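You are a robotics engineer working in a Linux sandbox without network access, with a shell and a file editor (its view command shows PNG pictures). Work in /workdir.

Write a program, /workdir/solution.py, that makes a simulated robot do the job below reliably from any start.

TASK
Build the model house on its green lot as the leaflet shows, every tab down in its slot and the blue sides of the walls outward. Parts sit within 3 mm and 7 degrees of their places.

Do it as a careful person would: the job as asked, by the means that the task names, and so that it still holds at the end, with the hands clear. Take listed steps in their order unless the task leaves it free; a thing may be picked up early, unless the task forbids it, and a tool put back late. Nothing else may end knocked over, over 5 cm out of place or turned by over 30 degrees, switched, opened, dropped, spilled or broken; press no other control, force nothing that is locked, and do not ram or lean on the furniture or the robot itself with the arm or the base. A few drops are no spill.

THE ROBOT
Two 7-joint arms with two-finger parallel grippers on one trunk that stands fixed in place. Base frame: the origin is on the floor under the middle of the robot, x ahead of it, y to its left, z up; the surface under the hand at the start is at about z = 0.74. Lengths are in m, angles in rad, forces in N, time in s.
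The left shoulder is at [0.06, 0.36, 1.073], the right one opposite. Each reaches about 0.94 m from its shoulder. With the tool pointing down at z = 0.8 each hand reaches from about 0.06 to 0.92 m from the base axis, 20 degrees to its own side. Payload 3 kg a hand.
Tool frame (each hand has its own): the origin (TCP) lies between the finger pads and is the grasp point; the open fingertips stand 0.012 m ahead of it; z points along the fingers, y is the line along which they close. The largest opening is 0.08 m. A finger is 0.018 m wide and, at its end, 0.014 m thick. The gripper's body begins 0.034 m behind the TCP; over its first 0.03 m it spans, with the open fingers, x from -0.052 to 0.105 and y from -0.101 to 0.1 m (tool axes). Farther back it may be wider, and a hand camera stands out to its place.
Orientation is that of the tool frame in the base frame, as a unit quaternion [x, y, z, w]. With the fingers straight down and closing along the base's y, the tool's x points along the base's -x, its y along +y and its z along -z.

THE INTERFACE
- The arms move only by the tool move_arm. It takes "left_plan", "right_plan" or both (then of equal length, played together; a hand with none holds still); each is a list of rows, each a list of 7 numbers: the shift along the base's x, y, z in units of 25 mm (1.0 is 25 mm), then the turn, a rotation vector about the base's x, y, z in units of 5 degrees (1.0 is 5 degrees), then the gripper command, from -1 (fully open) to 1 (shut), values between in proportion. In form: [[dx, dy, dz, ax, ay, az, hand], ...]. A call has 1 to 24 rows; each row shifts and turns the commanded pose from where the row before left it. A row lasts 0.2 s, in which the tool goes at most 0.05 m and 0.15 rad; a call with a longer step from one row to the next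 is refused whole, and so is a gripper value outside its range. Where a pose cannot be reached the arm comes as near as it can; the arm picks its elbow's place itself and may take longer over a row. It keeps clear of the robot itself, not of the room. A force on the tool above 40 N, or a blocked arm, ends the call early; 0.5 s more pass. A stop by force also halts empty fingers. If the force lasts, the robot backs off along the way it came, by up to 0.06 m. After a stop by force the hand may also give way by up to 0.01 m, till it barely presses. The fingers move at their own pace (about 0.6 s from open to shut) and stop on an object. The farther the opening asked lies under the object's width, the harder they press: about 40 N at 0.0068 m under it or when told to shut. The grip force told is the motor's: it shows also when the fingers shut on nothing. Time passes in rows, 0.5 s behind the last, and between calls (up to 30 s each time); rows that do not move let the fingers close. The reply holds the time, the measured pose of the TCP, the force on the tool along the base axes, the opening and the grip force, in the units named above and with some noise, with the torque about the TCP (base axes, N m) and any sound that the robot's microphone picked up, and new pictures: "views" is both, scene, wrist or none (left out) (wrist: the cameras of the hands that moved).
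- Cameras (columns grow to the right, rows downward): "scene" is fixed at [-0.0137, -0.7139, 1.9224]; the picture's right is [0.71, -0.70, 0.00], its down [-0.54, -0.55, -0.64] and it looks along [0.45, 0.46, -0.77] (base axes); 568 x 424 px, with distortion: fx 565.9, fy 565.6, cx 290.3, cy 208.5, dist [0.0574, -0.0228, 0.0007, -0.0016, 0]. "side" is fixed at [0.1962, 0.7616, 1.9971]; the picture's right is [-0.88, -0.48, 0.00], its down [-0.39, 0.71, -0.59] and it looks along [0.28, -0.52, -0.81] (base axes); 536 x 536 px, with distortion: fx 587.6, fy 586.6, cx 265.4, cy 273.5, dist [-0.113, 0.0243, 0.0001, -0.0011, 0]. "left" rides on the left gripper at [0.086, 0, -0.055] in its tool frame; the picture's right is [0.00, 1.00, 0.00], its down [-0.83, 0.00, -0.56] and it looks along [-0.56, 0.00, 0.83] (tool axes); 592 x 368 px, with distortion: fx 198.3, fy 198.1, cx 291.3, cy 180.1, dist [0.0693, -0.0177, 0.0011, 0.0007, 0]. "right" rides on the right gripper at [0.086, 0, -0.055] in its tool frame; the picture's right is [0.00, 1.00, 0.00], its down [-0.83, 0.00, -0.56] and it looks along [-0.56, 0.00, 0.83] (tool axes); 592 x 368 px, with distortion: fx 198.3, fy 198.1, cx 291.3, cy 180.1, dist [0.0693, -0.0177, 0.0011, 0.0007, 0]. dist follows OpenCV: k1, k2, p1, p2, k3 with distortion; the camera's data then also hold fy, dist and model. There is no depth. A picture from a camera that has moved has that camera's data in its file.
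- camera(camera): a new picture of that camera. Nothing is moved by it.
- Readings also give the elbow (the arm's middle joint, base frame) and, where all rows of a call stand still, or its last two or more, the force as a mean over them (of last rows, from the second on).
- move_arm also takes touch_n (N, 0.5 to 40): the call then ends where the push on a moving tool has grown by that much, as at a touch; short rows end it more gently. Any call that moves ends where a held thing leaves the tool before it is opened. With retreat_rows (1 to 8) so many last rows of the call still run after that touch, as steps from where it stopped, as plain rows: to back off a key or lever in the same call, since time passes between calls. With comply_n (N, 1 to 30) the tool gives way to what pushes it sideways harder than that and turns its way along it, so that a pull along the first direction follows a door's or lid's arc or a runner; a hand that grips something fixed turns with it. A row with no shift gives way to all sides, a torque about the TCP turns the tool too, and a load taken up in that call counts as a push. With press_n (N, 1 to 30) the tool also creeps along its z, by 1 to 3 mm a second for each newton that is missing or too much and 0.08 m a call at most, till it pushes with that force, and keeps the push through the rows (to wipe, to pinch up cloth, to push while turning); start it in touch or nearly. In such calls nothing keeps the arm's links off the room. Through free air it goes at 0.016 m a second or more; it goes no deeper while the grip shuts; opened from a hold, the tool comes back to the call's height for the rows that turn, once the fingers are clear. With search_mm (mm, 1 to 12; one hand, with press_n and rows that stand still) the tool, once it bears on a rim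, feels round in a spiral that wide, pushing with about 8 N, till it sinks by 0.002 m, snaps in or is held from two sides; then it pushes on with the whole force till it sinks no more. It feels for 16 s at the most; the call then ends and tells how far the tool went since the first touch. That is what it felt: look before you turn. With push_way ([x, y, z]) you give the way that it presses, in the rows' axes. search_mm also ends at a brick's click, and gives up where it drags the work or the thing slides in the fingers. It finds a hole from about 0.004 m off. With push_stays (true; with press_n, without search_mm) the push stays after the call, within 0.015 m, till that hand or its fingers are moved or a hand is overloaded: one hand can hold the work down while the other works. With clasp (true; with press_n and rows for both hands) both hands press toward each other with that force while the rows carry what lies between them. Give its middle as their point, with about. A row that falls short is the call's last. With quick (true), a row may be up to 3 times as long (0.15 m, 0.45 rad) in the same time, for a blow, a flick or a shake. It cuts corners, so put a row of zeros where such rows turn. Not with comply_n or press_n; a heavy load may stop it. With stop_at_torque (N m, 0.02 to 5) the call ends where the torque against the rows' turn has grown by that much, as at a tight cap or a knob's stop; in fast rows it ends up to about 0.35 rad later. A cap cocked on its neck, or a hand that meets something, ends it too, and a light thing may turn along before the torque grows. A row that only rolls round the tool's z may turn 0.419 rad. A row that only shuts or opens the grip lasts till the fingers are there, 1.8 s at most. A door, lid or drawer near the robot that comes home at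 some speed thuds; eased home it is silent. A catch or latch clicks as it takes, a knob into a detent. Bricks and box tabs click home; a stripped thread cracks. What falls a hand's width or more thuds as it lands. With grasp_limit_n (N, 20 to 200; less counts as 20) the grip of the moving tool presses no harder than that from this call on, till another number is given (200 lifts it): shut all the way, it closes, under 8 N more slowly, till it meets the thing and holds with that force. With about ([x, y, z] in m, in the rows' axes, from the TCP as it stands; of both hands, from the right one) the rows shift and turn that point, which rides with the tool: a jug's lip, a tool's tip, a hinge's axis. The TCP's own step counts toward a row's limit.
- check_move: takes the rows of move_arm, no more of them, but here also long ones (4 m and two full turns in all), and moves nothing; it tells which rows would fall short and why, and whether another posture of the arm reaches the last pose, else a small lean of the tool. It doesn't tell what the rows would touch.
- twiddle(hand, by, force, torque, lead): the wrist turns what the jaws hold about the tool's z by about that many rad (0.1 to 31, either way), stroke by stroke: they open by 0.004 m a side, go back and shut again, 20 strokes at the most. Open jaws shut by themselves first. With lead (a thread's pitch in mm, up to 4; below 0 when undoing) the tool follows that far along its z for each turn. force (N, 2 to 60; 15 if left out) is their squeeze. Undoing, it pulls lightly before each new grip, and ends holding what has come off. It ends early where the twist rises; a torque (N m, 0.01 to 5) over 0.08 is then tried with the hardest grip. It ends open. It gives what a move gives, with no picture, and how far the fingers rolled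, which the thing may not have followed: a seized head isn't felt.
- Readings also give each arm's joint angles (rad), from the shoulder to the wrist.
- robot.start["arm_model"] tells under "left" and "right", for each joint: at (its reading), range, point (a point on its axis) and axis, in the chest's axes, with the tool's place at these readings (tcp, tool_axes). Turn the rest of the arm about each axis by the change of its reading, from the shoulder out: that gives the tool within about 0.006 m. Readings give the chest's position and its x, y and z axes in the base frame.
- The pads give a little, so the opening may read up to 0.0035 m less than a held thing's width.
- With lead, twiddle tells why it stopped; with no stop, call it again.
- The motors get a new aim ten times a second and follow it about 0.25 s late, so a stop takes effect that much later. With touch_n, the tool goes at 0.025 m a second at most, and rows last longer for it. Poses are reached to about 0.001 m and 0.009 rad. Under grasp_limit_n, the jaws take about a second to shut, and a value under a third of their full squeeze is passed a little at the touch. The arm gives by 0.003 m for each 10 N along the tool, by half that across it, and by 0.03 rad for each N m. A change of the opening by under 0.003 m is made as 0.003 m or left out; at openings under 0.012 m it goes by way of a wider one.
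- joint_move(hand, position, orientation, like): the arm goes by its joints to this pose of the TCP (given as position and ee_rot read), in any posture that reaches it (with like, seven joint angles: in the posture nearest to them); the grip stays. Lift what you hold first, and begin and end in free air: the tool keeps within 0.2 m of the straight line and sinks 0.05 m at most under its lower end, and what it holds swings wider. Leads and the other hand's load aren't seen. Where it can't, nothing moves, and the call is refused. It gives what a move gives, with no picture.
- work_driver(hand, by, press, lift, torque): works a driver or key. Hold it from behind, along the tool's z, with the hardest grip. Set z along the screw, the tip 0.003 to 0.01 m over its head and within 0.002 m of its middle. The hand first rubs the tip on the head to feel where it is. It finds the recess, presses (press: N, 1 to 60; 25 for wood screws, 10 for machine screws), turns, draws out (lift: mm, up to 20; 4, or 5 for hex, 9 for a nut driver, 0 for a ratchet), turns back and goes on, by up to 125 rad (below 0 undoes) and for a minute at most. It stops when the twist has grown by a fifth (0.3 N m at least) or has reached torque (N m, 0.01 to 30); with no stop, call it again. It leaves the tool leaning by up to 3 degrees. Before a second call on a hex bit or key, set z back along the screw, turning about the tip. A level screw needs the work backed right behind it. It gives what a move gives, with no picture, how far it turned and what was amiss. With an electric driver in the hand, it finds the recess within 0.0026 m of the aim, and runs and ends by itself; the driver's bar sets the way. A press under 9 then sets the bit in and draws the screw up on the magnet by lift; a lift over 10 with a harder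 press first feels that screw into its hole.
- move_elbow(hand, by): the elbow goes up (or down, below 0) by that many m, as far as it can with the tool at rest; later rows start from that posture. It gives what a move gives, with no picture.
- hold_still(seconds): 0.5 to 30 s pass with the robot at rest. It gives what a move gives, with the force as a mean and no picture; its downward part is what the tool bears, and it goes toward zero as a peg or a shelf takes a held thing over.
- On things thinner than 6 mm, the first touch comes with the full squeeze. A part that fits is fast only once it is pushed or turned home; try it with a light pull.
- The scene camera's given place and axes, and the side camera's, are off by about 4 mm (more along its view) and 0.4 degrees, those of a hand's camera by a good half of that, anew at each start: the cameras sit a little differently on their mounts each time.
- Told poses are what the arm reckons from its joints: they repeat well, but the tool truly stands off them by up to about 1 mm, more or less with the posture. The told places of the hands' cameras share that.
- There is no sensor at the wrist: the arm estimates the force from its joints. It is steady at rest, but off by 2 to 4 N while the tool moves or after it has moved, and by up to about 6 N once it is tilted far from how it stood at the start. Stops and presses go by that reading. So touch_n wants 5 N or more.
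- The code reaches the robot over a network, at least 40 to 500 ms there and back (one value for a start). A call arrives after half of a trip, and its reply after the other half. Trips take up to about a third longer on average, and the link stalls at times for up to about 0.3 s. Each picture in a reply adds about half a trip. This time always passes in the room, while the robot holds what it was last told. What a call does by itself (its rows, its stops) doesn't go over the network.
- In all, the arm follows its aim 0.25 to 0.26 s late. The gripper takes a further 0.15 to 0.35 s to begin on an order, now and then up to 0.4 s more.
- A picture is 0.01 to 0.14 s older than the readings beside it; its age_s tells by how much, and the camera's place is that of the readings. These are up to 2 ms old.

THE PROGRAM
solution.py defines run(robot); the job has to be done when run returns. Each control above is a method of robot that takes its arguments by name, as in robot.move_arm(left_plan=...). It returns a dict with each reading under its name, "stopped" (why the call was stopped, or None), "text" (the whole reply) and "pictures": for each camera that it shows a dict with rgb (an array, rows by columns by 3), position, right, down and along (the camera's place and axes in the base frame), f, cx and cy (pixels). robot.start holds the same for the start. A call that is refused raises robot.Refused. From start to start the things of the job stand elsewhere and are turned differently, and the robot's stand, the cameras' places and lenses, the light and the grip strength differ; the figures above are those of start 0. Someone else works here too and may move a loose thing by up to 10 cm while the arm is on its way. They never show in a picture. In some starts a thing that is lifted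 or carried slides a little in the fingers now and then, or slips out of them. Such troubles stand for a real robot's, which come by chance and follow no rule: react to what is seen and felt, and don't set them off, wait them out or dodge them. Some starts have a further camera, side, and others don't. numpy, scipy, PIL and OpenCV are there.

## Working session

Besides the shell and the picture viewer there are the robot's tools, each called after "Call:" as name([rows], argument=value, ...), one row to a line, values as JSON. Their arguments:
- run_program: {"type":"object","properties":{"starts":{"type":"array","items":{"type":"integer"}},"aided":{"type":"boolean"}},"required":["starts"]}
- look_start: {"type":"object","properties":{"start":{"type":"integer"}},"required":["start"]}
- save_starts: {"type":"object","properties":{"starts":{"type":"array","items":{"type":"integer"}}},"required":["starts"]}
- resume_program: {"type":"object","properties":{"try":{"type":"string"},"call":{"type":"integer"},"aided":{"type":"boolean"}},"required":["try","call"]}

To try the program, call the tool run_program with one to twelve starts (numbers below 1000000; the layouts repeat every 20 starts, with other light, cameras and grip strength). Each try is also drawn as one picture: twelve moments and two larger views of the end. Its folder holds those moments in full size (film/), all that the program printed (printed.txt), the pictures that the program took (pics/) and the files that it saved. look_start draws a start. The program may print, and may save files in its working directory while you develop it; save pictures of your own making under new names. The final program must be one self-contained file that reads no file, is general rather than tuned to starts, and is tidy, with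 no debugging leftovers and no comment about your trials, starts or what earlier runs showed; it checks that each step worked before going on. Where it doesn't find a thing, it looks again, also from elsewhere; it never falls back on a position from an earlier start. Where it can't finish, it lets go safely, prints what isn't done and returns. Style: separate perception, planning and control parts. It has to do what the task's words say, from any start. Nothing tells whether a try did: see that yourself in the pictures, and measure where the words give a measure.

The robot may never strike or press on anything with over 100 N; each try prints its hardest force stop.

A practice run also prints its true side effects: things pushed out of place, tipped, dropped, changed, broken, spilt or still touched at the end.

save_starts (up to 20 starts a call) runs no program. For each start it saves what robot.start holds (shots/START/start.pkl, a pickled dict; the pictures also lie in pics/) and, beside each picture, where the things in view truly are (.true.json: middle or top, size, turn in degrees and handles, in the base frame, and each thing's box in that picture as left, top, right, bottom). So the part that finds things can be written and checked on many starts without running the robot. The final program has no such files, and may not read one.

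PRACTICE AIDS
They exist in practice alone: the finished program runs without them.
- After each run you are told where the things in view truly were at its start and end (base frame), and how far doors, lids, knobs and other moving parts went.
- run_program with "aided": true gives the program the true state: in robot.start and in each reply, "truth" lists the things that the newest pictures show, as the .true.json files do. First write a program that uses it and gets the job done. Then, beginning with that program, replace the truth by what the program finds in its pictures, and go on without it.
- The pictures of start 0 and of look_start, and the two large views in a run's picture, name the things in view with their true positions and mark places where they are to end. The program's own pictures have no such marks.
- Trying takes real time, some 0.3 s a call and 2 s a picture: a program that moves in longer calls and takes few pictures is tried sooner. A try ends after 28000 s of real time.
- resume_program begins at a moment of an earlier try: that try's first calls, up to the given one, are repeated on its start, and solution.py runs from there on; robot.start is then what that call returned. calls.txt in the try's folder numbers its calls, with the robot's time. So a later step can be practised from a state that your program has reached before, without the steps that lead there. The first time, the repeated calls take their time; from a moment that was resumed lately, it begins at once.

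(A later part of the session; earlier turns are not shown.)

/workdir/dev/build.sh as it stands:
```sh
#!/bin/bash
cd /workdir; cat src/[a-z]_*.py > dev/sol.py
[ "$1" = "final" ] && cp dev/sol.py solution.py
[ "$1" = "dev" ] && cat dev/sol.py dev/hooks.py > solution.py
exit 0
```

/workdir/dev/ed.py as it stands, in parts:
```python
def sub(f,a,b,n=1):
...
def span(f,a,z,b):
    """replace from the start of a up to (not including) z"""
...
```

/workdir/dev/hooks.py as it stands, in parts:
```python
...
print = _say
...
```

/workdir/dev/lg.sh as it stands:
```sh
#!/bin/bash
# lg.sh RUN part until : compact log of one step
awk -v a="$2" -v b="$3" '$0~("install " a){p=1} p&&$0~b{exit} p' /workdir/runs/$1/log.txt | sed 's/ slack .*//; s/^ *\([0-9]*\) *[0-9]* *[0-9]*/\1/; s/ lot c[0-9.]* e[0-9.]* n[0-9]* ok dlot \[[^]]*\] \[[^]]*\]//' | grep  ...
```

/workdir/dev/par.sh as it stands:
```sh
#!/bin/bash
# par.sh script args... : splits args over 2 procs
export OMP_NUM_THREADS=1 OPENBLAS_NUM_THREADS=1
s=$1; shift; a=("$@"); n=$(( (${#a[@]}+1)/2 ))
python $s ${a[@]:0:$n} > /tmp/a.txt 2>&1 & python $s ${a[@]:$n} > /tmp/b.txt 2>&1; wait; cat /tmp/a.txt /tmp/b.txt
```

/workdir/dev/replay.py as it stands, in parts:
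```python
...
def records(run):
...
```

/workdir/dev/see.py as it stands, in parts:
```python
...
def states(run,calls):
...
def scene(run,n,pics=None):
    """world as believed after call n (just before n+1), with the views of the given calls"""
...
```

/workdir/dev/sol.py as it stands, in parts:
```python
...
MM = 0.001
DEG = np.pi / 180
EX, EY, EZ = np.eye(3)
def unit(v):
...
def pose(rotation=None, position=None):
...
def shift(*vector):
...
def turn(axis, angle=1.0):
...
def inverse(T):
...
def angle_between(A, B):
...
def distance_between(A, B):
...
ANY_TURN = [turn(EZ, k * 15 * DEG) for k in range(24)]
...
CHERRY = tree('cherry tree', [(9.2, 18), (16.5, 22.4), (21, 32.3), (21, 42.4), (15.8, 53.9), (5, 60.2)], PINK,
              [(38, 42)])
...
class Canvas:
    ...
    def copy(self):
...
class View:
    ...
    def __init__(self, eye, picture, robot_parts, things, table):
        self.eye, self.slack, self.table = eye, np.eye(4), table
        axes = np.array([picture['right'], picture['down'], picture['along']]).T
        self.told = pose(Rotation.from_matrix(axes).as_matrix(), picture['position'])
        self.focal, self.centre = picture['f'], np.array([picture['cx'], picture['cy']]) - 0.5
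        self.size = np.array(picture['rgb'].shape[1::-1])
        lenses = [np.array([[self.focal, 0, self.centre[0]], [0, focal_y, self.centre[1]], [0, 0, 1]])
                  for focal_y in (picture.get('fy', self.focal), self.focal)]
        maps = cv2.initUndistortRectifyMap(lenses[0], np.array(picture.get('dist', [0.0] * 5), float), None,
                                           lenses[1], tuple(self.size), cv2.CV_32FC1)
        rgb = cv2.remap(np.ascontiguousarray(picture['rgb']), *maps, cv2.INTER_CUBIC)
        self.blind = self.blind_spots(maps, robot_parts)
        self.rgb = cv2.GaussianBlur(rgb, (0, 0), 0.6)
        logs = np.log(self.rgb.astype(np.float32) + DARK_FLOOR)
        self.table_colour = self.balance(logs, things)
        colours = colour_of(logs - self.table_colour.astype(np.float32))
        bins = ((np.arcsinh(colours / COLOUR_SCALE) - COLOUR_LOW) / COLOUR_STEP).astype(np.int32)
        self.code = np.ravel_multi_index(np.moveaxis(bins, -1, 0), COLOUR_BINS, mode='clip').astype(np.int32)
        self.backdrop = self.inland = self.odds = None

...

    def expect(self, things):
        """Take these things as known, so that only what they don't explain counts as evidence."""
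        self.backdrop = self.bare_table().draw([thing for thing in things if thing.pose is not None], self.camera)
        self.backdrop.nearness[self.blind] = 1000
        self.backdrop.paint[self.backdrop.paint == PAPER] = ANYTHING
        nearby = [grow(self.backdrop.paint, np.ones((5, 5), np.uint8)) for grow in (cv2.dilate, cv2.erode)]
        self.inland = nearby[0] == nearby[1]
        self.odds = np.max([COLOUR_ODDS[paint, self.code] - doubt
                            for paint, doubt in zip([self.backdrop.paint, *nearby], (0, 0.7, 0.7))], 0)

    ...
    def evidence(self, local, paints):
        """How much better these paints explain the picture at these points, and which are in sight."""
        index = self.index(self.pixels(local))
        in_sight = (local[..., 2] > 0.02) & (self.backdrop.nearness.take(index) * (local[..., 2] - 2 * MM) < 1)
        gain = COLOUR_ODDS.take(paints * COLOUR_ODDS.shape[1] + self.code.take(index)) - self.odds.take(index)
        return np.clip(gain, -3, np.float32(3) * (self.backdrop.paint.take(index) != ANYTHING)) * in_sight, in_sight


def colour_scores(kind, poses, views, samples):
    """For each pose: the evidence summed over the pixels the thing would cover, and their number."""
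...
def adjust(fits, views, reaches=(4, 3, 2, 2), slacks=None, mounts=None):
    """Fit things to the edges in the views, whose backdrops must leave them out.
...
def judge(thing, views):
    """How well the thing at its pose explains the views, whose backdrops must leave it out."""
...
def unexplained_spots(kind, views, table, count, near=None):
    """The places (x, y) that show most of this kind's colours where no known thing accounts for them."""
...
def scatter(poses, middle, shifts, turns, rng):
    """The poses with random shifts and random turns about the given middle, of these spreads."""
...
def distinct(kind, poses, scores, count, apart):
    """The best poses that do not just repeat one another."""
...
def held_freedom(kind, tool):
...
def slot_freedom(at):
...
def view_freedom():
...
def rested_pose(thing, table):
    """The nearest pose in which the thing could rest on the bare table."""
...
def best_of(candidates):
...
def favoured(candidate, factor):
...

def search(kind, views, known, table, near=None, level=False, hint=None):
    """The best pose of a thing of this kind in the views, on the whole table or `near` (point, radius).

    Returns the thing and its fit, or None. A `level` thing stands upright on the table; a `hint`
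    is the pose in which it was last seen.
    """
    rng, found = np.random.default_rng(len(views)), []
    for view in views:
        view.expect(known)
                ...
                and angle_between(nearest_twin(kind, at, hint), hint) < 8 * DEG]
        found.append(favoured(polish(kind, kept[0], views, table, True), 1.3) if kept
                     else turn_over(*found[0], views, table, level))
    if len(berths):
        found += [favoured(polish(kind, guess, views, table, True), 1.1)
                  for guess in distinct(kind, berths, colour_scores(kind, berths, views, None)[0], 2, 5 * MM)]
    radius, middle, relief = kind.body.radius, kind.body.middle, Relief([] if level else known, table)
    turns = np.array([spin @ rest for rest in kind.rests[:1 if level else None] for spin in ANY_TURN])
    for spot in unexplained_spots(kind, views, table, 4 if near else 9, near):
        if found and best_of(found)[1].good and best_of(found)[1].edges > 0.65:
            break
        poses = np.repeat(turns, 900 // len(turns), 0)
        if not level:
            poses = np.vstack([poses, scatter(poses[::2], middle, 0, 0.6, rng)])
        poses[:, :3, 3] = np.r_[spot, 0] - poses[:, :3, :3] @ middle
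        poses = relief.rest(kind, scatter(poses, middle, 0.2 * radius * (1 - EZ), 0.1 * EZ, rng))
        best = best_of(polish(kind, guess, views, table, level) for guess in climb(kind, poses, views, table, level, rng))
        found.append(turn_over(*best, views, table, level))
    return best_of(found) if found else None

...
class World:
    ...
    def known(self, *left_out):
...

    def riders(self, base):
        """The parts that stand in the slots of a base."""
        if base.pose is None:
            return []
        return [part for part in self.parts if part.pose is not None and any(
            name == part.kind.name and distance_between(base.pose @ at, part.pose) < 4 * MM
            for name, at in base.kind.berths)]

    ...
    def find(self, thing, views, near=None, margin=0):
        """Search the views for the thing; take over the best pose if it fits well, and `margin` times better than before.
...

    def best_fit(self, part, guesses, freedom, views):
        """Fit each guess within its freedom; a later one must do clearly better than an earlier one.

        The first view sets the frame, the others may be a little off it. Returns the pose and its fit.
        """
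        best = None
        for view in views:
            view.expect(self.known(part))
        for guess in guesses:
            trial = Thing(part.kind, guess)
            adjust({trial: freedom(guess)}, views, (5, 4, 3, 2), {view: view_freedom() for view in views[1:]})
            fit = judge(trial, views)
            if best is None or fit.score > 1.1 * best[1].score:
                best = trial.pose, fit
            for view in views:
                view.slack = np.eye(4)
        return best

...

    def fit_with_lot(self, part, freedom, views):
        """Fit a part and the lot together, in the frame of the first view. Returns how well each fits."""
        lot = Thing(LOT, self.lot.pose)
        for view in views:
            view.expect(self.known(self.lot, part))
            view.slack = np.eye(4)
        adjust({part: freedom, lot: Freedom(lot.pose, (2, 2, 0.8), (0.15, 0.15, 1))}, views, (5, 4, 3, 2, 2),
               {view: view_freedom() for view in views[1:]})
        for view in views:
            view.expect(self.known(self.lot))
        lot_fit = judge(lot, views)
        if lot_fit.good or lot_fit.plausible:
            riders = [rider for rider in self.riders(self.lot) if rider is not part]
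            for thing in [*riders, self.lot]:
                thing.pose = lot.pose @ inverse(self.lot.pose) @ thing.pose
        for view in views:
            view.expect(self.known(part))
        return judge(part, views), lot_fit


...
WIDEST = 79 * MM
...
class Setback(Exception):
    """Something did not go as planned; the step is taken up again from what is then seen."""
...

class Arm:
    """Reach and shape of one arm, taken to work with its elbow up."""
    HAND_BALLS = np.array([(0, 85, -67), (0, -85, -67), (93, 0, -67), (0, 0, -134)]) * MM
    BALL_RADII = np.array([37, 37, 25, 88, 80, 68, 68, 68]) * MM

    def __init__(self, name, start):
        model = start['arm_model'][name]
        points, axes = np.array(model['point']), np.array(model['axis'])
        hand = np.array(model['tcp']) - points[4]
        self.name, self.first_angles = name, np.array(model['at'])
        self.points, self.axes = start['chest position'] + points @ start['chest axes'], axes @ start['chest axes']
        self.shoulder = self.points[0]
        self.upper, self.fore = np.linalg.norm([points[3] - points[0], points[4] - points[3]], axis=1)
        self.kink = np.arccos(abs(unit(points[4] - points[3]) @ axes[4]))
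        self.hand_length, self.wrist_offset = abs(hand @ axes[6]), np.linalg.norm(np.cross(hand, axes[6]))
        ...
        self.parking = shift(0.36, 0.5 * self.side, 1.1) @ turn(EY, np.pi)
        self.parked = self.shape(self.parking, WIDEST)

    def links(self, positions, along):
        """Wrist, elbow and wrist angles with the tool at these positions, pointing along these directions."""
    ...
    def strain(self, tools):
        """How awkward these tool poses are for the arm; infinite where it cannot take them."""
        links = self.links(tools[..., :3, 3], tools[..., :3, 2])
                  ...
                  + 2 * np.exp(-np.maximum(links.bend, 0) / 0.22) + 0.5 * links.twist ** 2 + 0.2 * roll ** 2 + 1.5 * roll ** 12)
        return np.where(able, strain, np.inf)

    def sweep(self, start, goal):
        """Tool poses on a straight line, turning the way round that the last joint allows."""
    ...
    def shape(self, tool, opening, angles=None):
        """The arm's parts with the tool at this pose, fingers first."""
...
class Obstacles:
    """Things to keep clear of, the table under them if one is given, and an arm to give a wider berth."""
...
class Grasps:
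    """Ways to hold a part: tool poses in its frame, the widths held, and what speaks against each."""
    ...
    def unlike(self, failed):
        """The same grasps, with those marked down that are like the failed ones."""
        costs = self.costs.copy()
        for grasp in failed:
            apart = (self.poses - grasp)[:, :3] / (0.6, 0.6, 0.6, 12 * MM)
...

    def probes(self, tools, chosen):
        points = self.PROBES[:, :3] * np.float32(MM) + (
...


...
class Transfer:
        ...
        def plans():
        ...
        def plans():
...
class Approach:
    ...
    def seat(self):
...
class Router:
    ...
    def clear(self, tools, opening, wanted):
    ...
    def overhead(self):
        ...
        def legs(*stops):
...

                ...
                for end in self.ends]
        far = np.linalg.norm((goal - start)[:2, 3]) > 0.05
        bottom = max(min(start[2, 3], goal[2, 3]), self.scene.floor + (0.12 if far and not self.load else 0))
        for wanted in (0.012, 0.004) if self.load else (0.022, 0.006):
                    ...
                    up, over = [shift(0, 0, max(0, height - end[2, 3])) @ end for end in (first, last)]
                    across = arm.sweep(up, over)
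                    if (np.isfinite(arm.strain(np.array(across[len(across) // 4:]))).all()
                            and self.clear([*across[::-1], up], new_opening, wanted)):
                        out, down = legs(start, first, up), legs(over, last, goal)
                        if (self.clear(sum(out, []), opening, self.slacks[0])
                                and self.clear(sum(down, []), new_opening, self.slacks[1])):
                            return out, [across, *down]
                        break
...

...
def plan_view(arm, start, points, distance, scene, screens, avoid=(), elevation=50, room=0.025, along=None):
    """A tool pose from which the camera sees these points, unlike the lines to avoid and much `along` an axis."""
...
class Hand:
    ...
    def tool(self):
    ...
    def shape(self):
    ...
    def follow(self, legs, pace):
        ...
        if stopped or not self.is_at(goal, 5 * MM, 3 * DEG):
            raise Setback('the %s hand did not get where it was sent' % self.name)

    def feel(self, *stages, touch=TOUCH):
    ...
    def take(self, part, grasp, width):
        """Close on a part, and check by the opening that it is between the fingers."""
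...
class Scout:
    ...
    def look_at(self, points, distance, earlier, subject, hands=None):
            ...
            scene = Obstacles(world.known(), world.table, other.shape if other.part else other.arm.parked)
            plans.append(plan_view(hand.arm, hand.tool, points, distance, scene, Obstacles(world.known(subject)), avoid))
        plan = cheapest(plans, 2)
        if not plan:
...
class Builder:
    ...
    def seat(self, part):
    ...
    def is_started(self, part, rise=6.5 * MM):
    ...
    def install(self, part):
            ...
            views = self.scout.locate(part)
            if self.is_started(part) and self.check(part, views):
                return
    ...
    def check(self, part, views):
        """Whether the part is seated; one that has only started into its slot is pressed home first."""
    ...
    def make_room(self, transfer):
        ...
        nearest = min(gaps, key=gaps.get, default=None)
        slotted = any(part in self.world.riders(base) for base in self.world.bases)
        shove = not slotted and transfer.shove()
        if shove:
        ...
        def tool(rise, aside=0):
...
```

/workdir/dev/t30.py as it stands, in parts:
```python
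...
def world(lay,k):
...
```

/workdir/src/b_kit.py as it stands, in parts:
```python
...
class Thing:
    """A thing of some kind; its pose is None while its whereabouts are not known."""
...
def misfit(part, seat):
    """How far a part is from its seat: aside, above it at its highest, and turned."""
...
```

```bash
cd /workdir/dev && python3 t41.py 5_0205 15_0562 8_0517 5_0410 2_0458 8_0417 11_0370 | cut -c1-150
```

```text
5_0205 gable True
   d[0.7 0.4 0.2] [-0.1  0.6 -0.2] err[ 0.3 -0.  -0.4 -0.7] c0.6 e0.85 n3303 s2530  views c1.1 e0.75 n1663 | c-0.0 e0.95 n1640
   d[2.9 0.4 2.2] [-0.1  0.4 -0.2] err[-1.4  0.6 -2.8 -0.6] c0.5 e0.81 n3096 s2023  views c1.0 e0.76 n1659 | c-0.1 e0.87 n1438
   d[3.5 0.4 3.4] [-0.1 -0.6 -0.2] err[-2.4  0.8 -4.3  0.2] c0.6 e0.81 n3078 s2124  views c1.2 e0.76 n1627 | c-0.1 e0.86 n1451
   d[5.  0.3 5.1] [-0.1 -1.1 -0.2] err[-3.8  1.2 -6.3  0.5] c0.4 e0.78 n3155 s1716  views c1.0 e0.76 n1574 | c-0.2 e0.81 n1581
   d[11.7  0.3 -5.6] [-0.  13.4 -0.2] err[ 2.7  4.9  0.4 -9.4] c1.0 e0.80 n3179 s3049  views c2.2 e0.74 n1442 | c-0.0 e0.87 n1737
   d[ 9.3  0.3 -2.7] [-0.  10.7 -0.2] err[ 1.3  2.9 -0.5 -7.7] c0.8 e0.83 n2930 s2568  views c1.6 e0.75 n1493 | c-0.1 e0.91 n1437
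   d[ 6.7  0.3 -1.5] [-0.1  7.4 -0.2] err[ 0.8  2.  -0.6 -5.5] c0.7 e0.84 n3032 s2635  views c1.6 e0.76 n1475 | c-0.1 e0.93 n1557
15_0562 sign True
   d[ 1.2 -0.1 -1.8] [0.  2.3 0.1] err[ 0.6 -0.4  0.2  2.6] c0.7 e0.42 n2430 s537  views c0.7 e0.37 n1768 | c0.7 e0.71 n662
   d[0.9 0.  4.3] [-0.  -0.5  0. ] err[ 2.7  0.3 -4.4 -0.2] c-0.6 e0.33 n3129 s0  views c-1.2 e0.30 n1849 | c0.2 e0.44 n1279
   d[2.1 0.  5.5] [-0.  -1.2 -0. ] err[ 2.1 -0.1 -5.7 -0.9] c-0.7 e0.37 n3261 s0  views c-1.3 e0.32 n1819 | c0.1 e0.57 n1441
   d[2.2 0.  8.5] [-0. -5.  0.] err[ 2.6 -0.1 -7.3 -4.6] c-0.8 e0.30 n3474 s0  views c-1.7 e0.26 n1750 | c-0.0 e0.39 n1724
   d[-1.8 -0.1 -2.9] [ 0.  -2.9  0.1] err[ 1.9  0.6  4.1 -2.6] c1.8 e0.66 n1974 s2007  views c1.9 e0.72 n1586 | c1.3 e0.06 n388
   d[ 0.3 -0.1 -2.6] [ 0.  -1.7  0.1] err[ 0.4 -0.2  2.5 -1.4] c1.6 e0.71 n2170 s2319  views c1.9 e0.76 n1586 | c0.7 e0.33 n585
   d[ 5.9 -0.1 -0.7] [ 0.  -0.5  0.1] err[-3.3 -2.4 -1.7 -0.2] c1.2 e0.66 n2811 s2063  views c2.0 e0.74 n1512 | c0.3 e0.34 n1299
8_0517 sign False
   d[-0.4  0.2 -0.3] [-0.  -0.4 -0. ] err[ 0.1  0.4 -0.2 -0.7] c1.5 e0.74 n4491 s5098  views c1.6 e0.75 n4243 | c0.4 e0.73 n248
   d[-1.3  0.2  2.8] [-0.  -1.6 -0. ] err[ 0.5  0.3 -3.5  0.4] c1.2 e0.48 n3927 s1550  views c1.3 e0.48 n3695 | c-0.3 e0.46 n232
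   d[-2.7  0.1  4.8] [-0.  -0.3  0. ] err[-0.8  0.5 -5.8 -0.8] c1.0 e0.59 n2839 s1516  views c1.1 e0.63 n2741 | c-0.6 e0.31 n98
   d[-2.5  0.   9. ] [ 0.  -0.3 -0. ] err[ 0.6  0.5 -9.8 -0.8] c0.3 e0.43 n2586 s387  views c0.4 e0.45 n2466 | c-1.1 e0.32 n121
   d[-1.1  0.2  0.3] [-0.  -0.1 -0. ] err[-0.5  0.4 -1.  -0.8] c1.6 e0.75 n4474 s5322  views c1.7 e0.76 n4235 | c0.4 e0.71 n239
   d[-1.6  0.2 -1.9] [-0.  -3.7  0. ] err[-0.3  0.4  0.9  2.5] c1.5 e0.70 n4327 s4351  views c1.6 e0.69 n4093 | c0.4 e0.73 n234
   d[-2.9  0.1  2.3] [-0.   1.7  0. ] err[-2.3  0.6 -3.5  0.9] c1.6 e0.79 n4281 s5745  views c1.7 e0.88 n4057 | c-0.1 e0.41 n224
5_0410 cypress True
   d[ 0.1  0.1 -0.2] [-0.  -0.1  0.1] err[-0.9  1.  -1.1  0.3] c-0.2 e0.94 n1955 s444  views c1.0 e0.86 n131 | c-0.3 e0.96 n1824
   d[ 1.6  0.  -1.1] [-0.   0.6  0. ] err[-1.4  2.  -2.3  0.8] c-0.3 e0.91 n2063 s295  views c0.7 e0.77 n130 | c-0.4 e0.96 n1933
   d[5.5 0.2 1.2] [-0.1  0.4  0.2] err[-3.8  1.9 -6.   0.5] c-1.3 e0.17 n2715 s0  views c-1.3 e0.04 n262 | c-1.3 e0.20 n2453
   d[ 8.3 -0.1  2. ] [-0.   0.4 -0.1] err[-5.4  2.4 -8.4  0.7] c-1.6 e0.23 n3160 s0  views c-1.8 e0.01 n326 | c-1.6 e0.28 n2834
   d[-23.1  -1.4 -21.8] [ 3.  38.3 -3.4] err[ 1.9 -2.7  6.  30.2] c0.3 e0.16 n267 s6  views c2.2 e0.00 n64 | c-0.3 e0.16 n202
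   d[ -9.3   0.9 -26. ] [-9.1 30.8  3.7] err[ 3.3  7.5 -1.4 24.2] c0.0 e0.00 n186 s0  views c0.0 e0.00 n0 | c0.0 e0.00 n186
   d[-13.4   0.7 -21.5] [-7.3 28.   2.7] err[ 3.9  2.6  2.5 21.8] c-0.5 e0.07 n172 s0  views c0.0 e0.00 n0 | c-0.5 e0.07 n172
2_0458 cypress True
   d[ 0.4 -0.   0.1] [ 0.  -0.4 -0. ] err[-1.8  1.1  0.  -0.3] c-0.1 e0.84 n1714 s491  views c0.8 e0.81 n318 | c-0.3 e0.85 n1397
   d[ 2.  -0.  -0.5] [-0.   0.7 -0.1] err[-2.9  0.6 -1.3  0.3] c-0.1 e0.86 n1754 s489  views c0.8 e0.52 n320 | c-0.3 e0.93 n1434
   d[5.5 0.2 2.2] [-0.   0.   0.3] err[-5.6  1.3 -4.2  0.2] c-1.2 e0.32 n2628 s0  views c-0.3 e0.01 n450 | c-1.4 e0.38 n2178
   d[8.1 0.2 3.1] [0.  0.2 0.2] err[-7.5  1.2 -6.3  0.2] c-1.5 e0.28 n2982 s0  views c-0.7 e0.04 n504 | c-1.7 e0.33 n2478
   d[-18.2  -4.2 -13.5] [-2.9  2.4 -9.4] err[10.3 -3.1 17.1 -6.5] c0.0 e0.07 n92 s0  views c0.0 e0.07 n92 | c0.0 e0.00 n0
   d[-14.5 -10.9  -4.9] [-11.8  -8.7 -25.4] err[  3.4  -5.8  16.5 -27.5] c-0.1 e0.02 n143 s0  views c0.0 e0.00 n111 | c-0.4 e0.03 n32
   d[-15.9  -2.  -23.4] [ 3.8 22.9 -6. ] err[ 5.7 -3.6  9.1 12. ] c-0.0 e0.03 n123 s0  views c0.0 e0.01 n98 | c-0.1 e0.05 n25
8_0417 cypress True
   d[0. 0. 0.] [-0. -0.  0.] err[0.4 0.9 0.8 0.7] c0.0 e0.00 n0 s0  views c0.0 e0.00 n0 | c0.0 e0.00 n0
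   d[3.  0.  0.1] [-0. -0.  0.] err[-0.6  0.2 -1.9  0.7] c0.0 e0.00 n0 s0  views c0.0 e0.00 n0 | c0.0 e0.00 n0
   d[6.  0.  0.1] [-0. -0.  0.] err[-1.6 -0.6 -4.7  0.7] c0.0 e0.00 n0 s0  views c0.0 e0.00 n0 | c0.0 e0.00 n0
   d[9.  0.  0.2] [-0. -0.  0.] err[-2.6 -1.3 -7.4  0.7] c-2.2 e0.00 n11 s0  views c0.0 e0.00 n0 | c-2.2 e0.00 n11
   d[-4.   7.8 -3.2] [-9.4 -0.  22.4] err[ 4.1  0.7  1.8 12.7] c0.0 e0.00 n0 s0  views c0.0 e0.00 n0 | c0.0 e0.00 n0
   d[ 3.9 -0.2  3.9] [ 0.6 -3.  -0.5] err[-1.8  1.8 -1.9 -1.6] c0.0 e0.00 n0 s0  views c0.0 e0.00 n0 | c0.0 e0.00 n0
   d[-5.  -3.  -3.2] [-5.1 10.1 -6.4] err[-2.7  1.5  2.4  4.6] c0.0 e0.00 n0 s0  views c0.0 e0.00 n0 | c0.0 e0.00 n0
11_0370 cherry tree True
   d[0.1 0.2 0.2] [ 0.2 -0.2  0.1] err[ 0.3 -0.6 -0.8 -0.3] c-0.3 e0.90 n5724 s788  views c-0.1 e0.91 n544 | c-0.4 e0.90 n5180
   d[ 2.9 -0.   4.9] [-0.   0.4 -0. ] err[ 0.8 -0.4 -6.5  0.3] c-1.2 e0.12 n6379 s0  views c-0.9 e0.19 n789 | c-1.2 e0.11 n5590
   d[4.8 0.  7.6] [-0.  -0.2  0. ] err[ 1.1 -0.1 -9.5 -0.3] c-1.4 e0.15 n6118 s0  views c-1.1 e0.17 n984 | c-1.4 e0.15 n5134
   d[-1.2  0.7  0.8] [ 3.4 -0.5 -1.9] err[ 0.5 -2.  -0.6 -0.5] c-0.3 e0.84 n5567 s639  views c-0.1 e0.95 n475 | c-0.4 e0.82 n5092
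   d[ 2.2  0.8 -1.2] [ 0.9 -0.7  1. ] err[-0.   1.9 -0.4 -0.6] c-0.4 e0.77 n5699 s383  views c-0.0 e0.83 n526 | c-0.4 e0.76 n5174
   d[-3.3  0.3  1.8] [ 0.4 -0.6  0.4] err[ 0.7 -4.3 -0.2 -0.6] c-0.3 e0.73 n5472 s497  views c-0.1 e0.83 n487 | c-0.4 e0.71 n4984
```

```bash
cd /workdir/dev && python3 - <<'E'
from ed import *
span('c','    def best_fit(self','    def fit_with_lot(self','''    def best_fit(self, kind, guesses, freedom, views, doubt):
        """Fit each guess within its freedom; one that ends far from the first must do better by the share `doubt`.

        The first view sets the frame, the others may be a little off it. Returns the pose and its fit.
        """
        def fitted(guess):
            trial = Thing(kind, guess)
            adjust({trial: freedom(guess)}, views, (5, 4, 3, 2), {view: view_freedom() for view in views[1:]})
            fit = judge(trial, views)
            for view in views:
                view.slack = np.eye(4)
            return favoured((trial.pose, fit), 1 - doubt * min(misfit(trial, guesses[0]).worst / (6 * MM), 1))

        return best_of(map(fitted, guesses))

    def fit_in_hand(self, part, tool, views):
        """Fit a held part, which can only have slid and turned between the pads or, if round, rolled. Returns the fit."""
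        kind, rng, downhill = part.kind, np.random.default_rng(0), unit(tool[2, 1] * tool[:3, 1] - EZ)
        for view in views:
            view.expect(self.known(part), aloft=True)
        shifts, turns = rng.choice([[2, 2], [5, 6], [8, 25]], 900).T[..., None]
        axes = np.array([0.5, 1, 0.5]) if kind.is_round else EY
        slides = scatter(np.tile(np.eye(4), (900, 1, 1)), np.zeros(3), shifts * (1 - EY) * MM, turns * axes * DEG, rng)
        slid = tool @ slides @ inverse(tool) @ part.pose
        guesses = [*(shift(sag * MM * downhill) @ part.pose for sag in (0, 3, 6, 9)),
                   *distinct(kind, slid, colour_scores(kind, slid, views, 500)[0], 3, 3 * MM)]
        at, fit = self.best_fit(kind, guesses, lambda _: held_freedom(kind, tool), views, 0.3)
        if misfit(part, at).worst > 6 * MM:
            at, fit = self.best_fit(kind, [at], lambda _: held_freedom(kind, tool), views, 0)
        if fit.good or fit.plausible and misfit(part, at).worst < 4 * MM:
            part.pose = at
        return fit

    def fit_in_slot(self, part, seat, views):
        """Fit a part that should stand in its slot, where it can only sit high or rock. Returns the fit."""
        for view in views:
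            view.expect(self.known(part))
        guesses = [seat @ shift(0, 0, rise * MM) @ turn(EY, rock * DEG)
                   for rise, rock in ((0, 0), (3, 0), (6, 0), (3, 3), (3, -3))]
        part.pose = self.best_fit(part.kind, guesses, slot_freedom, views, 0.15)[0]
        return self.fit_with_lot(part, slot_freedom(part.pose), views)[0]

''')
sub('c','''    def expect(self, things):
        """Take these things as known, so that only what they don't explain counts as evidence."""
''','''    def expect(self, things, aloft=False):
        """Take these things as known, so that only what they don't explain counts as evidence.

        What shows against the unknown room counts for nothing, except when a thing held aloft is sought.
        """
''')
sub('c','''        self.inland = nearby[0] == nearby[1]
''','''        self.inland = nearby[0] == nearby[1]
        self.ceiling = np.where(self.backdrop.paint == ANYTHING, np.float32(2 * aloft), np.float32(3))
''')
sub('c','np.clip(gain, -3, np.float32(3) * (self.backdrop.paint.take(index) != ANYTHING))','np.clip(gain, -3, self.ceiling.take(index))')
sub('c','self.backdrop = self.inland = self.odds = None','self.backdrop = self.inland = self.odds = self.ceiling = None')
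E
./build.sh;  ./par.sh t40.py 0:0 1:0; python3 t40r.py; ./par.sh t40.py 0:3 1:3; python3 t40r.py | cut -c1-200
```

```text
cherry tree   n28 good 28 plaus 0 e 0.61/0.85 rms [ 2.7  1.3  0.8 13.4] 15_0347[-1.5  2.4  1.4 10.5] 15_0356[  2.5   2.6  -0.5 -16.3] 15_0365[  3.    2.4  -0.8 -20.6] 15_0371[  3.5   1.2   0.9 -11.4] 15_0383[  3.7   1.9  -
cherry tree H n3 good 3 plaus 0 e 0.87/0.90 rms [0.6 0.7 0.9 0.4] 
chimney       n14 good 14 plaus 0 e 0.73/0.87 rms [0.4 0.8 0.8 0.5] 
cross wall    n28 good 28 plaus 0 e 0.64/0.84 rms [0.5 0.6 0.6 0.5] 
cypress       n42 good 40 plaus 2 e 0.54/0.77 rms [1.  0.9 0.7 0.9] 15_0536[-2.3  0.6  1.8 -1. ] 5_0427[-0.   2.8  0.1 -0.3] 8_0480[ 0.6 -0.4  0.1 -2.6] 11_0479[ 0.5  2.  -1.1  2.4] 2_0435[ 2.6 -0.6 -0.8  0.1]
cypress     H n16 good 15 plaus 0 e 0.00/0.90 rms [1.1 1.5 1.3 0.8] 
door wall     n14 good 14 plaus 0 e 0.71/0.87 rms [0.5 0.4 0.4 0.3] 
fence         n26 good 26 plaus 0 e 0.68/0.77 rms [0.5 0.6 0.9 0.5] 
gable         n28 good 28 plaus 0 e 0.78/0.90 rms [0.3 0.4 0.7 0.5] 
gable       H n1 good 1 plaus 0 e 0.85/0.85 rms [0.3 0.  0.4 0.7] 
hall wall     n14 good 14 plaus 0 e 0.74/0.82 rms [0.4 0.5 0.6 0.6] 
porch         n14 good 14 plaus 0 e 0.63/0.86 rms [0.3 0.5 0.3 0.4] 
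roof          n14 good 14 plaus 0 e 0.72/0.82 rms [0.4 0.7 0.6 0.4] 
sign          n16 good 16 plaus 0 e 0.72/0.76 rms [0.6 0.6 0.9 1.1] 15_0576[ 0.1 -0.2  0.1 -2.4]
sign        H n1 good 1 plaus 0 e 0.71/0.71 rms [0.4 0.2 2.5 1.4] 
window wall   n24 good 21 plaus 3 e 0.52/0.84 rms [0.6 0.6 1.  0.4] 11_0151[ 0.6 -0.  -3.3  0.7]
cherry tree   n28 good 28 plaus 0 e 0.59/0.81 rms [ 2.9  1.3  1.1 15.2] 13_0362[-0.4  0.5 -1.3  3.5] 15_0356[  2.6   2.3  -0.8 -15.5] 15_0365[  3.8   0.5  -0.2 -10.4] 15_0371[  2.7   2.8   1.  -18.4] 
cherry tree H n3 good 3 plaus 0 e 0.68/0.81 rms [0.3 0.9 0.7 1.3] 
chimney       n14 good 14 plaus 0 e 0.73/0.85 rms [0.5 0.7 0.8 0.5] 
cross wall    n28 good 28 plaus 0 e 0.60/0.81 rms [0.5 0.7 1.1 1.2] 13_0085[-0.9 -0.4  2.6  2.4] 15_0092[0.8 2.4 4.2 4.7]
cypress       n42 good 37 plaus 5 e 0.35/0.74 rms [1.  1.  1.  1.1] 11_0476[-0.5  0.6 -2.6  1.9] 15_0536[-3.   0.8  2.6 -1.6] 5_0427[-0.4  3.  -0.4  0.5] 11_0487[-0.2  1.1 -1.8  2.6]
cypress     H n16 good 13 plaus 0 e 0.00/0.88 rms [1.3 1.9 1.5 1.4] 
door wall     n14 good 14 plaus 0 e 0.59/0.87 rms [2.2 0.8 0.5 1.2] 2_0161[ 8.  -2.7  0.9  4.3]
fence         n26 good 26 plaus 0 e 0.63/0.75 rms [1.  1.3 1.8 1.2] 13_0510[-2.8  0.4 -0.3  2.4] 8_0571[-0.4  4.6  2.5  4.5] 0_0507[ 1.7  1.1 -4.   1.2] 11_0545[-2.  -1.1  3.9  0.4] 15_0608[ 0.7 -0.1 
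gable         n28 good 28 plaus 0 e 0.73/0.87 rms [0.4 0.8 2.  1.2] 13_0231[ 0.1 -2.2 -6.6  0.5] 5_0248[-0.3 -0.1 -6.1  1.5] 8_0241[-1.3  0.  -2.6  3.7] 13_0226[ 0.7  0.6 -1.4  3.7]
gable       H n1 good 1 plaus 0 e 0.84/0.84 rms [0.2 3.2 2.6 2.8] 
hall wall     n14 good 14 plaus 0 e 0.71/0.82 rms [0.4 0.5 0.5 0.8] 
porch         n14 good 14 plaus 0 e 0.58/0.86 rms [0.4 0.5 0.4 0.8] 13_0254[0.3 0.3 0.5 2.6]
roof          n14 good 14 plaus 0 e 0.74/0.81 rms [0.4 0.7 0.6 0.4] 
sign          n16 good 16 plaus 0 e 0.72/0.76 rms [0.6 0.7 1.1 1.1] 0_0463[-0.8  0.8 -2.4  0.1] 15_0576[ 0.3  0.6  1.1 -2.6]
sign        H n1 good 1 plaus 0 e 0.74/0.74 rms [0.  0.5 2.1 1. ] 
window wall   n24 good 22 plaus 2 e 0.40/0.82 rms [0.7 1.  1.  0.6] 8_0134[ 1.2  3.8 -1.5  0.9]
```

```bash
cd /workdir && dev/lg.sh 012_start15 cherry "install.cypress" | grep -v "feel\|fit_with" | cut -c1-140 | head -40
```

```text
328 install cherry tree
335   search cherry tree v2 c2.8 e0.72 n4135 ok at [ 378. -308.  774.] z[34. 22. 92.] ERR[-3.1 -2.1  0.5]
335  pick right tilt24 g[ 0.  0. 38.] o58
335  pick_up cherry tree
338   confirm True c2.6 e0.71 n3688 ok [-0.2 -0.4 -0. ] [ 0. -0. -0.] ERR[-3.3 -2.5  0.5]
341   take w41.4 F[ 1.3 -0.1  1.7]
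342  place right tilt0 k15 c0.1
342  insert right
345   post_observer d(tool) [ 232. -143.  196.]
347   fit_in_hand c2.5 e0.66 n7500 ok in tool [-14.   0.  -2.] [ -0.  -20.7  -0. ] ERR[-2.5  2.1 -1.4]
347 SAY setback: the cherry tree or the lot has shifted
347 install cherry tree
347  place right tilt21 k9 c0.3
347  insert right
350   post_observer d(tool) [ -49. -258.  104.]
352   fit_in_hand c2.7 e0.70 n7390 ok in tool [ 0.1 -0.  -0.2] [ 0.  -0.4  0. ] ERR[ 1.4  3.3 -0.5]
356   fit_in_hand c2.7 e0.78 n7430 ok in tool [ 0.1 -0.  -0.2] [0. 0. 0.] ERR[ 2.5  2.7 -1.1]
359   fit_in_hand c2.7 e0.72 n7478 ok in tool [-0.  -0.1  0.1] [ 0.  -0.1  0. ] ERR[ 1.8  3.2 -0.2]
365   fit_in_hand c2.7 e0.74 n7452 ok in tool [-0.1  0.  -0.1] [-0.  -0.2 -0. ] ERR[ 3.3  2.  -1.3]
368   fit_in_hand c2.7 e0.73 n7455 ok in tool [ 0.2 -0.  -0.2] [-0.  -0.1 -0. ] ERR[ 3.5  2.3 -0.7]
371   fit_in_hand c2.7 e0.71 n7475 ok in tool [ 0.4 -0.  -0.3] [ 0.  -0.1 -0. ] ERR[ 2.8  2.4 -0.3]
377   fit_in_hand c2.7 e0.64 n7512 ok in tool [-0.3 -0.   0.1] [-0. -0. -0.] ERR[ 4.6  1.3 -1.3]
378 SAY setback: the cherry tree does not go in as it is held
378 install cherry tree
378  place right tilt22 k9 c0.3
378  insert right
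381   post_observer d(tool) [-176. -196.  106.]
383   fit_in_hand c2.6 e0.59 n7594 ok in tool [ 0.5 -0.  -0.4] [ 0. -0. -0.] ERR[ 4.   1.6 -0.6]
389   fit_in_hand c2.6 e0.64 n7692 ok in tool [-0.1  0.  -0.1] [ 0. -0.  0.] ERR[ 5.6  1.3 -2. ]
392   fit_in_hand c2.6 e0.62 n7717 ok in tool [-0.7  0.1 -0.5] [0.  0.2 0. ] ERR[ 7.2  0.7 -2.9]
395   fit_in_hand c2.6 e0.75 n7617 ok in tool [-0.   0.1  0.1] [ 0. -0.  0.] ERR[ 8.2  0.6 -3.4]
399   fit_in_hand c2.6 e0.62 n7555 ok in tool [-0.2  0.1 -0. ] [0.  0.1 0. ] ERR[ 7.7  0.9 -4. ]
403 SAY setback: the cherry tree is not seen to be seated
403 install cherry tree
409   search cherry tree v2 c2.5 e0.88 n3238 ok at [ 689. -140.  782.] z[98. 19.  1.] ERR[ 0.1 -0.4  0.2]
409  pick right tilt20 g[ 0.  10.4 35.2] o58
409  pick_up cherry tree
414   confirm True c2.6 e0.91 n3561 ok [-0.1  0.1  0. ] [-0.  0.  0.] ERR[ 0.  -0.4  0.2]
417   take w40.3 F[ 1.5 -0.9  1.3]
418  place NONE
```

```bash
cd /workdir/dev && python3 - <<'E'
from ed import *
span('c','''        shifts, turns = rng.choice([[2, 2]''','''        at, fit = self.best_fit(kind, guesses, lambda _: held''','''        slid = np.array([tool @ shift(x * MM, 0, z * MM) @ turn(EY, angle * DEG) @ inverse(tool) @ part.pose
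                         for x, z, angle in rng.normal(size=(900, 3)) * rng.choice([[2, 2, 2], [5, 5, 6], [8, 8, 25]], 900)])
        rolled = [shift(tool[:3, 3]) @ turn((part.pose @ spin)[:3, 0], angle * DEG) @ shift(-tool[:3, 3]) @ part.pose
                  for angle in (8, 20) for spin in ANY_TURN[::4] if kind.is_round]
        guesses = [*(shift(sag * MM * downhill) @ part.pose for sag in (0, 3, 6, 9)), *rolled,
                   *distinct(kind, slid, colour_scores(kind, slid, views, 500)[0], 3, 3 * MM)]
''')
sub('c','''    for spot in unexplained_spots(kind, views, table, 4 if near else 9, near):
        if found and best_of(found)[1].good and best_of(found)[1].edges > 0.65:
            break
''','''    for tried, spot in enumerate(unexplained_spots(kind, views, table, 4 if near else 9, near)):
        if found and is_convincing(*best_of(found), table, tried):
            break
''')
sub('c','''def search(kind, views''','''def is_convincing(thing, fit, table, rivalled):
    """Whether a fit needs no further search: it is clear, and has beaten a rival unless the thing rests as things do."""
    return fit.good and fit.edges > 0.65 and (rivalled or angle_between(rested_pose(thing, table), thing.pose) < 2 * DEG)


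def search(kind, views''')
sub('f','''            plans.append(plan_view(hand.arm, hand.tool, points, distance, scene, Obstacles(world.known(subject)), avoid))
''','''            plans.append(plan_view(hand.arm, hand.tool, points, distance, scene, Obstacles(world.known(subject)), avoid,
                                   34 if subject.kind is CHERRY else 50))
''')
# fix 3
sub('f','if self.is_started(part) and self.check(part, views):','if misfit(part, self.seat(part)).worst < 12 * MM and self.check(part, views):')
sub('f','''        slotted = any(part in self.world.riders(base) for base in self.world.bases)
''','''        slotted = any(part in self.world.riders(base, 10 * MM) for base in self.world.bases)
''')
sub('c','''    def riders(self, base):''','''    def riders(self, base, within=4 * MM):''')
sub('c','distance_between(base.pose @ at, part.pose) < 4 * MM','distance_between(base.pose @ at, part.pose) < within')
# fix 2
sub('d','''class Arm:
    """Reach''','''def likeness(poses, other, distance):
    """From 1 down to 0: how much each pose is like another, given the distance at which that fades."""
    return np.exp(-(((poses - other)[..., :3, :] / (0.6, 0.6, 0.6, distance)) ** 2).sum((-1, -2)))


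class Arm:
    """Reach''')
span('d','''        costs = self.costs.copy()
        for grasp in failed:''','''    def probes''','''        return Grasps(self.poses, self.widths, self.costs + sum(1.5 * likeness(self.poses, grasp, 12 * MM) for grasp in failed))

''')
sub('d','''        self.parked = self.shape(self.parking, WIDEST)
''','''        self.parked = self.shape(self.parking, WIDEST)
        self.balked = []
''')
sub('d','''        """How awkward these tool poses are for the arm; infinite where it cannot take them."""''','''        """How awkward these tool poses are for the arm, more so near those it balked at; infinite where it cannot take them."""''')
sub('d','''        return np.where(able, strain, np.inf)
''','''        return np.where(able, strain + sum(2 * likeness(tools, goal, 0.07) for goal in self.balked), np.inf)
''')
sub('e','''            raise Setback('the %s hand did not get where it was sent' % self.name)
''','''            self.arm.balked = [*self.arm.balked[-5:], goal]
            raise Setback('the %s hand did not get where it was sent' % self.name)
''')
E
./build.sh;  ./par.sh t40.py 0:0:cherry:cyp 1:0:cherry:cyp; python3 t40r.py; python3 - <<'E'
from see import *
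w,V=scene('012_start15',335,[333,335]); print(len(V))
import replay
print([(i,n) for i,(n,k,r) in enumerate(records('012_start15')) if 327<i<337])
E
```

```text
cherry tree   n28 good 28 plaus 0 e 0.68/0.87 rms [ 2.9  0.9  1.  14.4] 15_0356[  2.6   2.7  -0.3 -15.7] 15_0383[-0.2  0.3  1.4 -2.4] 15_0392[  7.4  -0.5  -2.5 -35. ] 15_0399[  7.3  -0.4  -2.2 -34.8] 15_0352[ 1.1 -0.4  0.7
cherry tree H n3 good 3 plaus 0 e 0.86/0.90 rms [0.6 0.6 0.8 0.3] 
cypress       n42 good 37 plaus 5 e 0.52/0.76 rms [1.  0.9 0.7 0.8] 15_0536[-2.3  0.6  1.8 -1. ] 5_0427[-0.   2.8  0.1 -0.3] 8_0480[ 0.6 -0.3  0.  -2.9] 11_0487[ 0.1  1.  -0.9  2.2] 2_0435[ 2.2 -0.5 -0.8 -0.3]
cypress     H n16 good 15 plaus 0 e 0.00/0.90 rms [1.1 1.6 1.  0.9] 
2
[(328, 'camera'), (329, 'move_arm'), (330, 'move_elbow'), (331, 'move_arm'), (332, 'move_arm'), (333, 'camera'), (334, 'move_arm'), (335, 'camera'), (336, 'move_arm')]
```

```bash
cd /workdir/dev && python3 t41.py 15_0356 | cut -c1-150; python3 - <<'E'
from see import *
w,V=scene('012_start15',335,[333,335]); p=w.parts[10]; S=states('012_start15',0)[334]; p.pose=S['poses'][4+10]; print(p.pose[:3,2],p.middle)
print(w.find(p,V,(p.middle,.15)),p.pose[:3,2],[ (t['centre'],t['tilt']) for t in w.truth if 'cherry' in t['name']])
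E
```

```text
15_0356 cherry tree False
   d[ 0.1 -0.  -0.2] [ 0. -0.  0.] err[  2.6   2.9  -0.9 -16.7] c2.7 e0.75 n7433 s13354  views c2.7 e0.78 n7354 | c0.3 e0.61 n79
   d[-1.7 -0.1  2.1] [-0.  -0.1 -0. ] err[  3.4   2.6  -3.7 -16.6] c2.8 e0.63 n6996 s9229  views c2.8 e0.64 n6918 | c-0.2 e0.62 n78
   d[-3.6 -0.3  3.7] [ 0.3 -0.7  0.1] err[  4.2   2.3  -5.9 -16.3] c2.8 e0.54 n6679 s6528  views c2.8 e0.55 n6614 | c-0.7 e0.52 n66
   d[-4.2  0.2  7.9] [-0.2 -0.4 -0.1] err[  3.4   2.8  -9.9 -16.3] c2.6 e0.25 n6202 s1179  views c2.6 e0.22 n6113 | c-1.2 e0.55 n89
   d[ 2.6 -3.7  0.5] [5.2 4.3 2.1] err[  1.7   2.   -0.8 -10.2] c2.7 e0.68 n7410 s11071  views c2.7 e0.70 n7352 | c0.6 e0.59 n58
   d[-1.1 -5.1 -1.1] [ 7.2 -2.3  2.9] err[ 2.6  1.3 -0.7 -9.2] c2.7 e0.87 n7402 s17958  views c2.7 e0.88 n7352 | c1.3 e0.78 n50
   d[-4.4 -1.4 -2.6] [ 2.  -7.8  0.8] err[ 3.9  2.  -0.6 -8.9] c2.7 e0.80 n7312 s15123  views c2.7 e0.84 n7255 | c0.4 e0.46 n57
   d[-3.3  3.7 -1.8] [-5.3 -5.6 -2.1] err[ 4.1  3.6 -0.9 -8.8] c2.7 e0.63 n7066 s9217  views c2.8 e0.70 n6982 | c-0.3 e0.32 n83
   d[1.5 5.1 0.1] [-7.2  2.  -2.9] err[ 2.6  4.6 -0.8 -8.7] c2.6 e0.58 n7363 s7885  views c2.7 e0.61 n7259 | c-0.4 e0.46 n103
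   d[4.  1.3 0.9] [-1.8  6.3 -0.7] err[  1.6   3.6  -0.6 -10.3] c2.6 e0.58 n7471 s7925  views c2.7 e0.61 n7394 | c0.0 e0.46 n78
   d[ 9.  -9.1  0.7] [13.2 13.9  5.2] err[-0.5  0.9  0.1  2.6] c2.6 e0.70 n7497 s11428  views c2.7 e0.70 n7444 | c1.3 e0.64 n53
   d[ -2.  -12.4  -3.7] [17.9 -5.2  7.1] err[ 2.3 -1.   0.   2.7] c2.7 e0.80 n7317 s15261  views c2.7 e0.80 n7274 | c1.7 e0.80 n43
   d[-10.5  -3.3  -7. ] [  4.9 -18.9   1.9] err[6.1 0.8 0.1 2.6] c2.9 e0.40 n6819 s3737  views c2.9 e0.42 n6751 | c0.4 e0.34 n67
   d[-8.3  9.2 -5. ] [-13.2 -14.5  -5.3] err[ 6.4  4.7 -1.1  3.5] c2.8 e0.51 n6838 s5867  views c2.9 e0.60 n6737 | c-0.9 e0.24 n101
   d[ 3.8 12.4 -1.1] [-17.9   5.1  -7.1] err[ 2.9  6.8 -0.2  3.2] c2.5 e0.44 n7644 s4506  views c2.5 e0.46 n7525 | c-0.6 e0.36 n118
   d[11.7  3.3  2.2] [-4.8 18.9 -1.9] err[-0.2  4.8 -0.3  2.6] c2.4 e0.51 n7760 s5877  views c2.4 e0.58 n7657 | c-1.0 e0.24 n103
   d[-0.7 -0.2 -0.7] [ 0.2 -1.7  0. ] err[  2.8   2.8  -0.7 -15.3] c2.7 e0.79 n7452 s14697  views c2.7 e0.80 n7372 | c0.5 e0.73 n80
   d[ 2.3 -0.1 -0.1] [0.1 2.3 0. ] err[  1.6   3.1  -0.1 -14.8] c2.6 e0.72 n7518 s12253  views c2.7 e0.71 n7444 | c0.8 e0.77 n74
   d[0.9 0.1 1.1] [-0.1  3.2 -0.1] err[  2.8   2.9  -1.8 -13.9] c2.7 e0.60 n7301 s8316  views c2.7 e0.63 n7226 | c-0.0 e0.48 n75
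[0.3  0.07 0.95] [ 0.38 -0.31  0.77]
(True, array([ 0.38, -0.31,  0.77])) [-0. -0.  1.] [([0.381, -0.306, 0.774], 0)]
```

```bash
cd /workdir/dev && python3 - <<'E'
from ed import *
sub('d','''                    across = arm.sweep(up, over)
                    if (np.isfinite(arm.strain(np.array(across[len(across) // 4:]))).all()
                            and self.clear([*across[::-1], up], new_opening, wanted)):
''','''                    across = [up, *arm.sweep(up, over)]
                    if (np.isfinite(arm.strain(np.array(across[len(across) // 4 * strained:]))).all()
                            and self.clear(across[::-1], new_opening, wanted)):
''')
sub('d','''        far = np.linalg.norm((goal - start)[:2, 3]) > 0.05
''','''        far, strained = np.linalg.norm((goal - start)[:2, 3]) > 0.05, np.isinf(arm.strain(start))
''')
sub('d','return out, [across, *down]','return out, [across[1:], *down]')
E
./build.sh; time ./par.sh fake.py 0:0.3:5 9:0.3:6; grep -h "FAKE\|NONE\|winding" /tmp/fake0_0.3_5.txt /tmp/fake9_0.3_6.txt | grep -v seated | cut -c1-120
```

```text
== 0:0.3:5
setback: the cross wall slipped out of the fingers
setback: the gable slipped out of the fingers
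setback: the cypress slipped out of the fingers
the house is built
calls 561 sim 1052 cpu 140
truly unseated []
== 9:0.3:6
setback: the hall wall slipped out of the fingers
setback: the cross wall slipped out of the fingers
setback: the gable slipped out of the fingers
setback: the sign has to be taken anew
the house is built
calls 576 sim 1092 cpu 143
truly unseated []
  65   113   30   FAKE fell cross wall [555. 320. 743.]
  87   151   35  place NONE
 208   385   56   FAKE fell gable [513. 302. 743.]
 229   420   61  place NONE
 409   764   98  place NONE
 448   839  108  place NONE
 448   839  109   FAKE fell cypress [ 479. -388.  788.]
 472   883  114  place NONE
  40    68   26   FAKE fell hall wall [753. 143. 824.]
  41    70   26  FAKE hit hand hall wall -17.8
  43    73   26   FAKE hit finger hall wall -2.5
 117   206   39   FAKE fell cross wall [665. 192. 771.]
 140   245   43  place NONE
 259   474   63   FAKE fell gable [ 459. -115.  796.]
 276   503   66   FAKE strain left 510.0
 282   516   67   FAKE strain left 520.0
 426   786  101  place NONE
 466   864  110  place NONE
 469   877  113    winding left 2
 500   941  122  pick NONE
 507   955  123  place NONE
real	2m25.092s
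user	4m37.814s
sys	0m5.513s
```

```bash
cd /workdir && dev/build.sh dev
```

```text
(no output)
```

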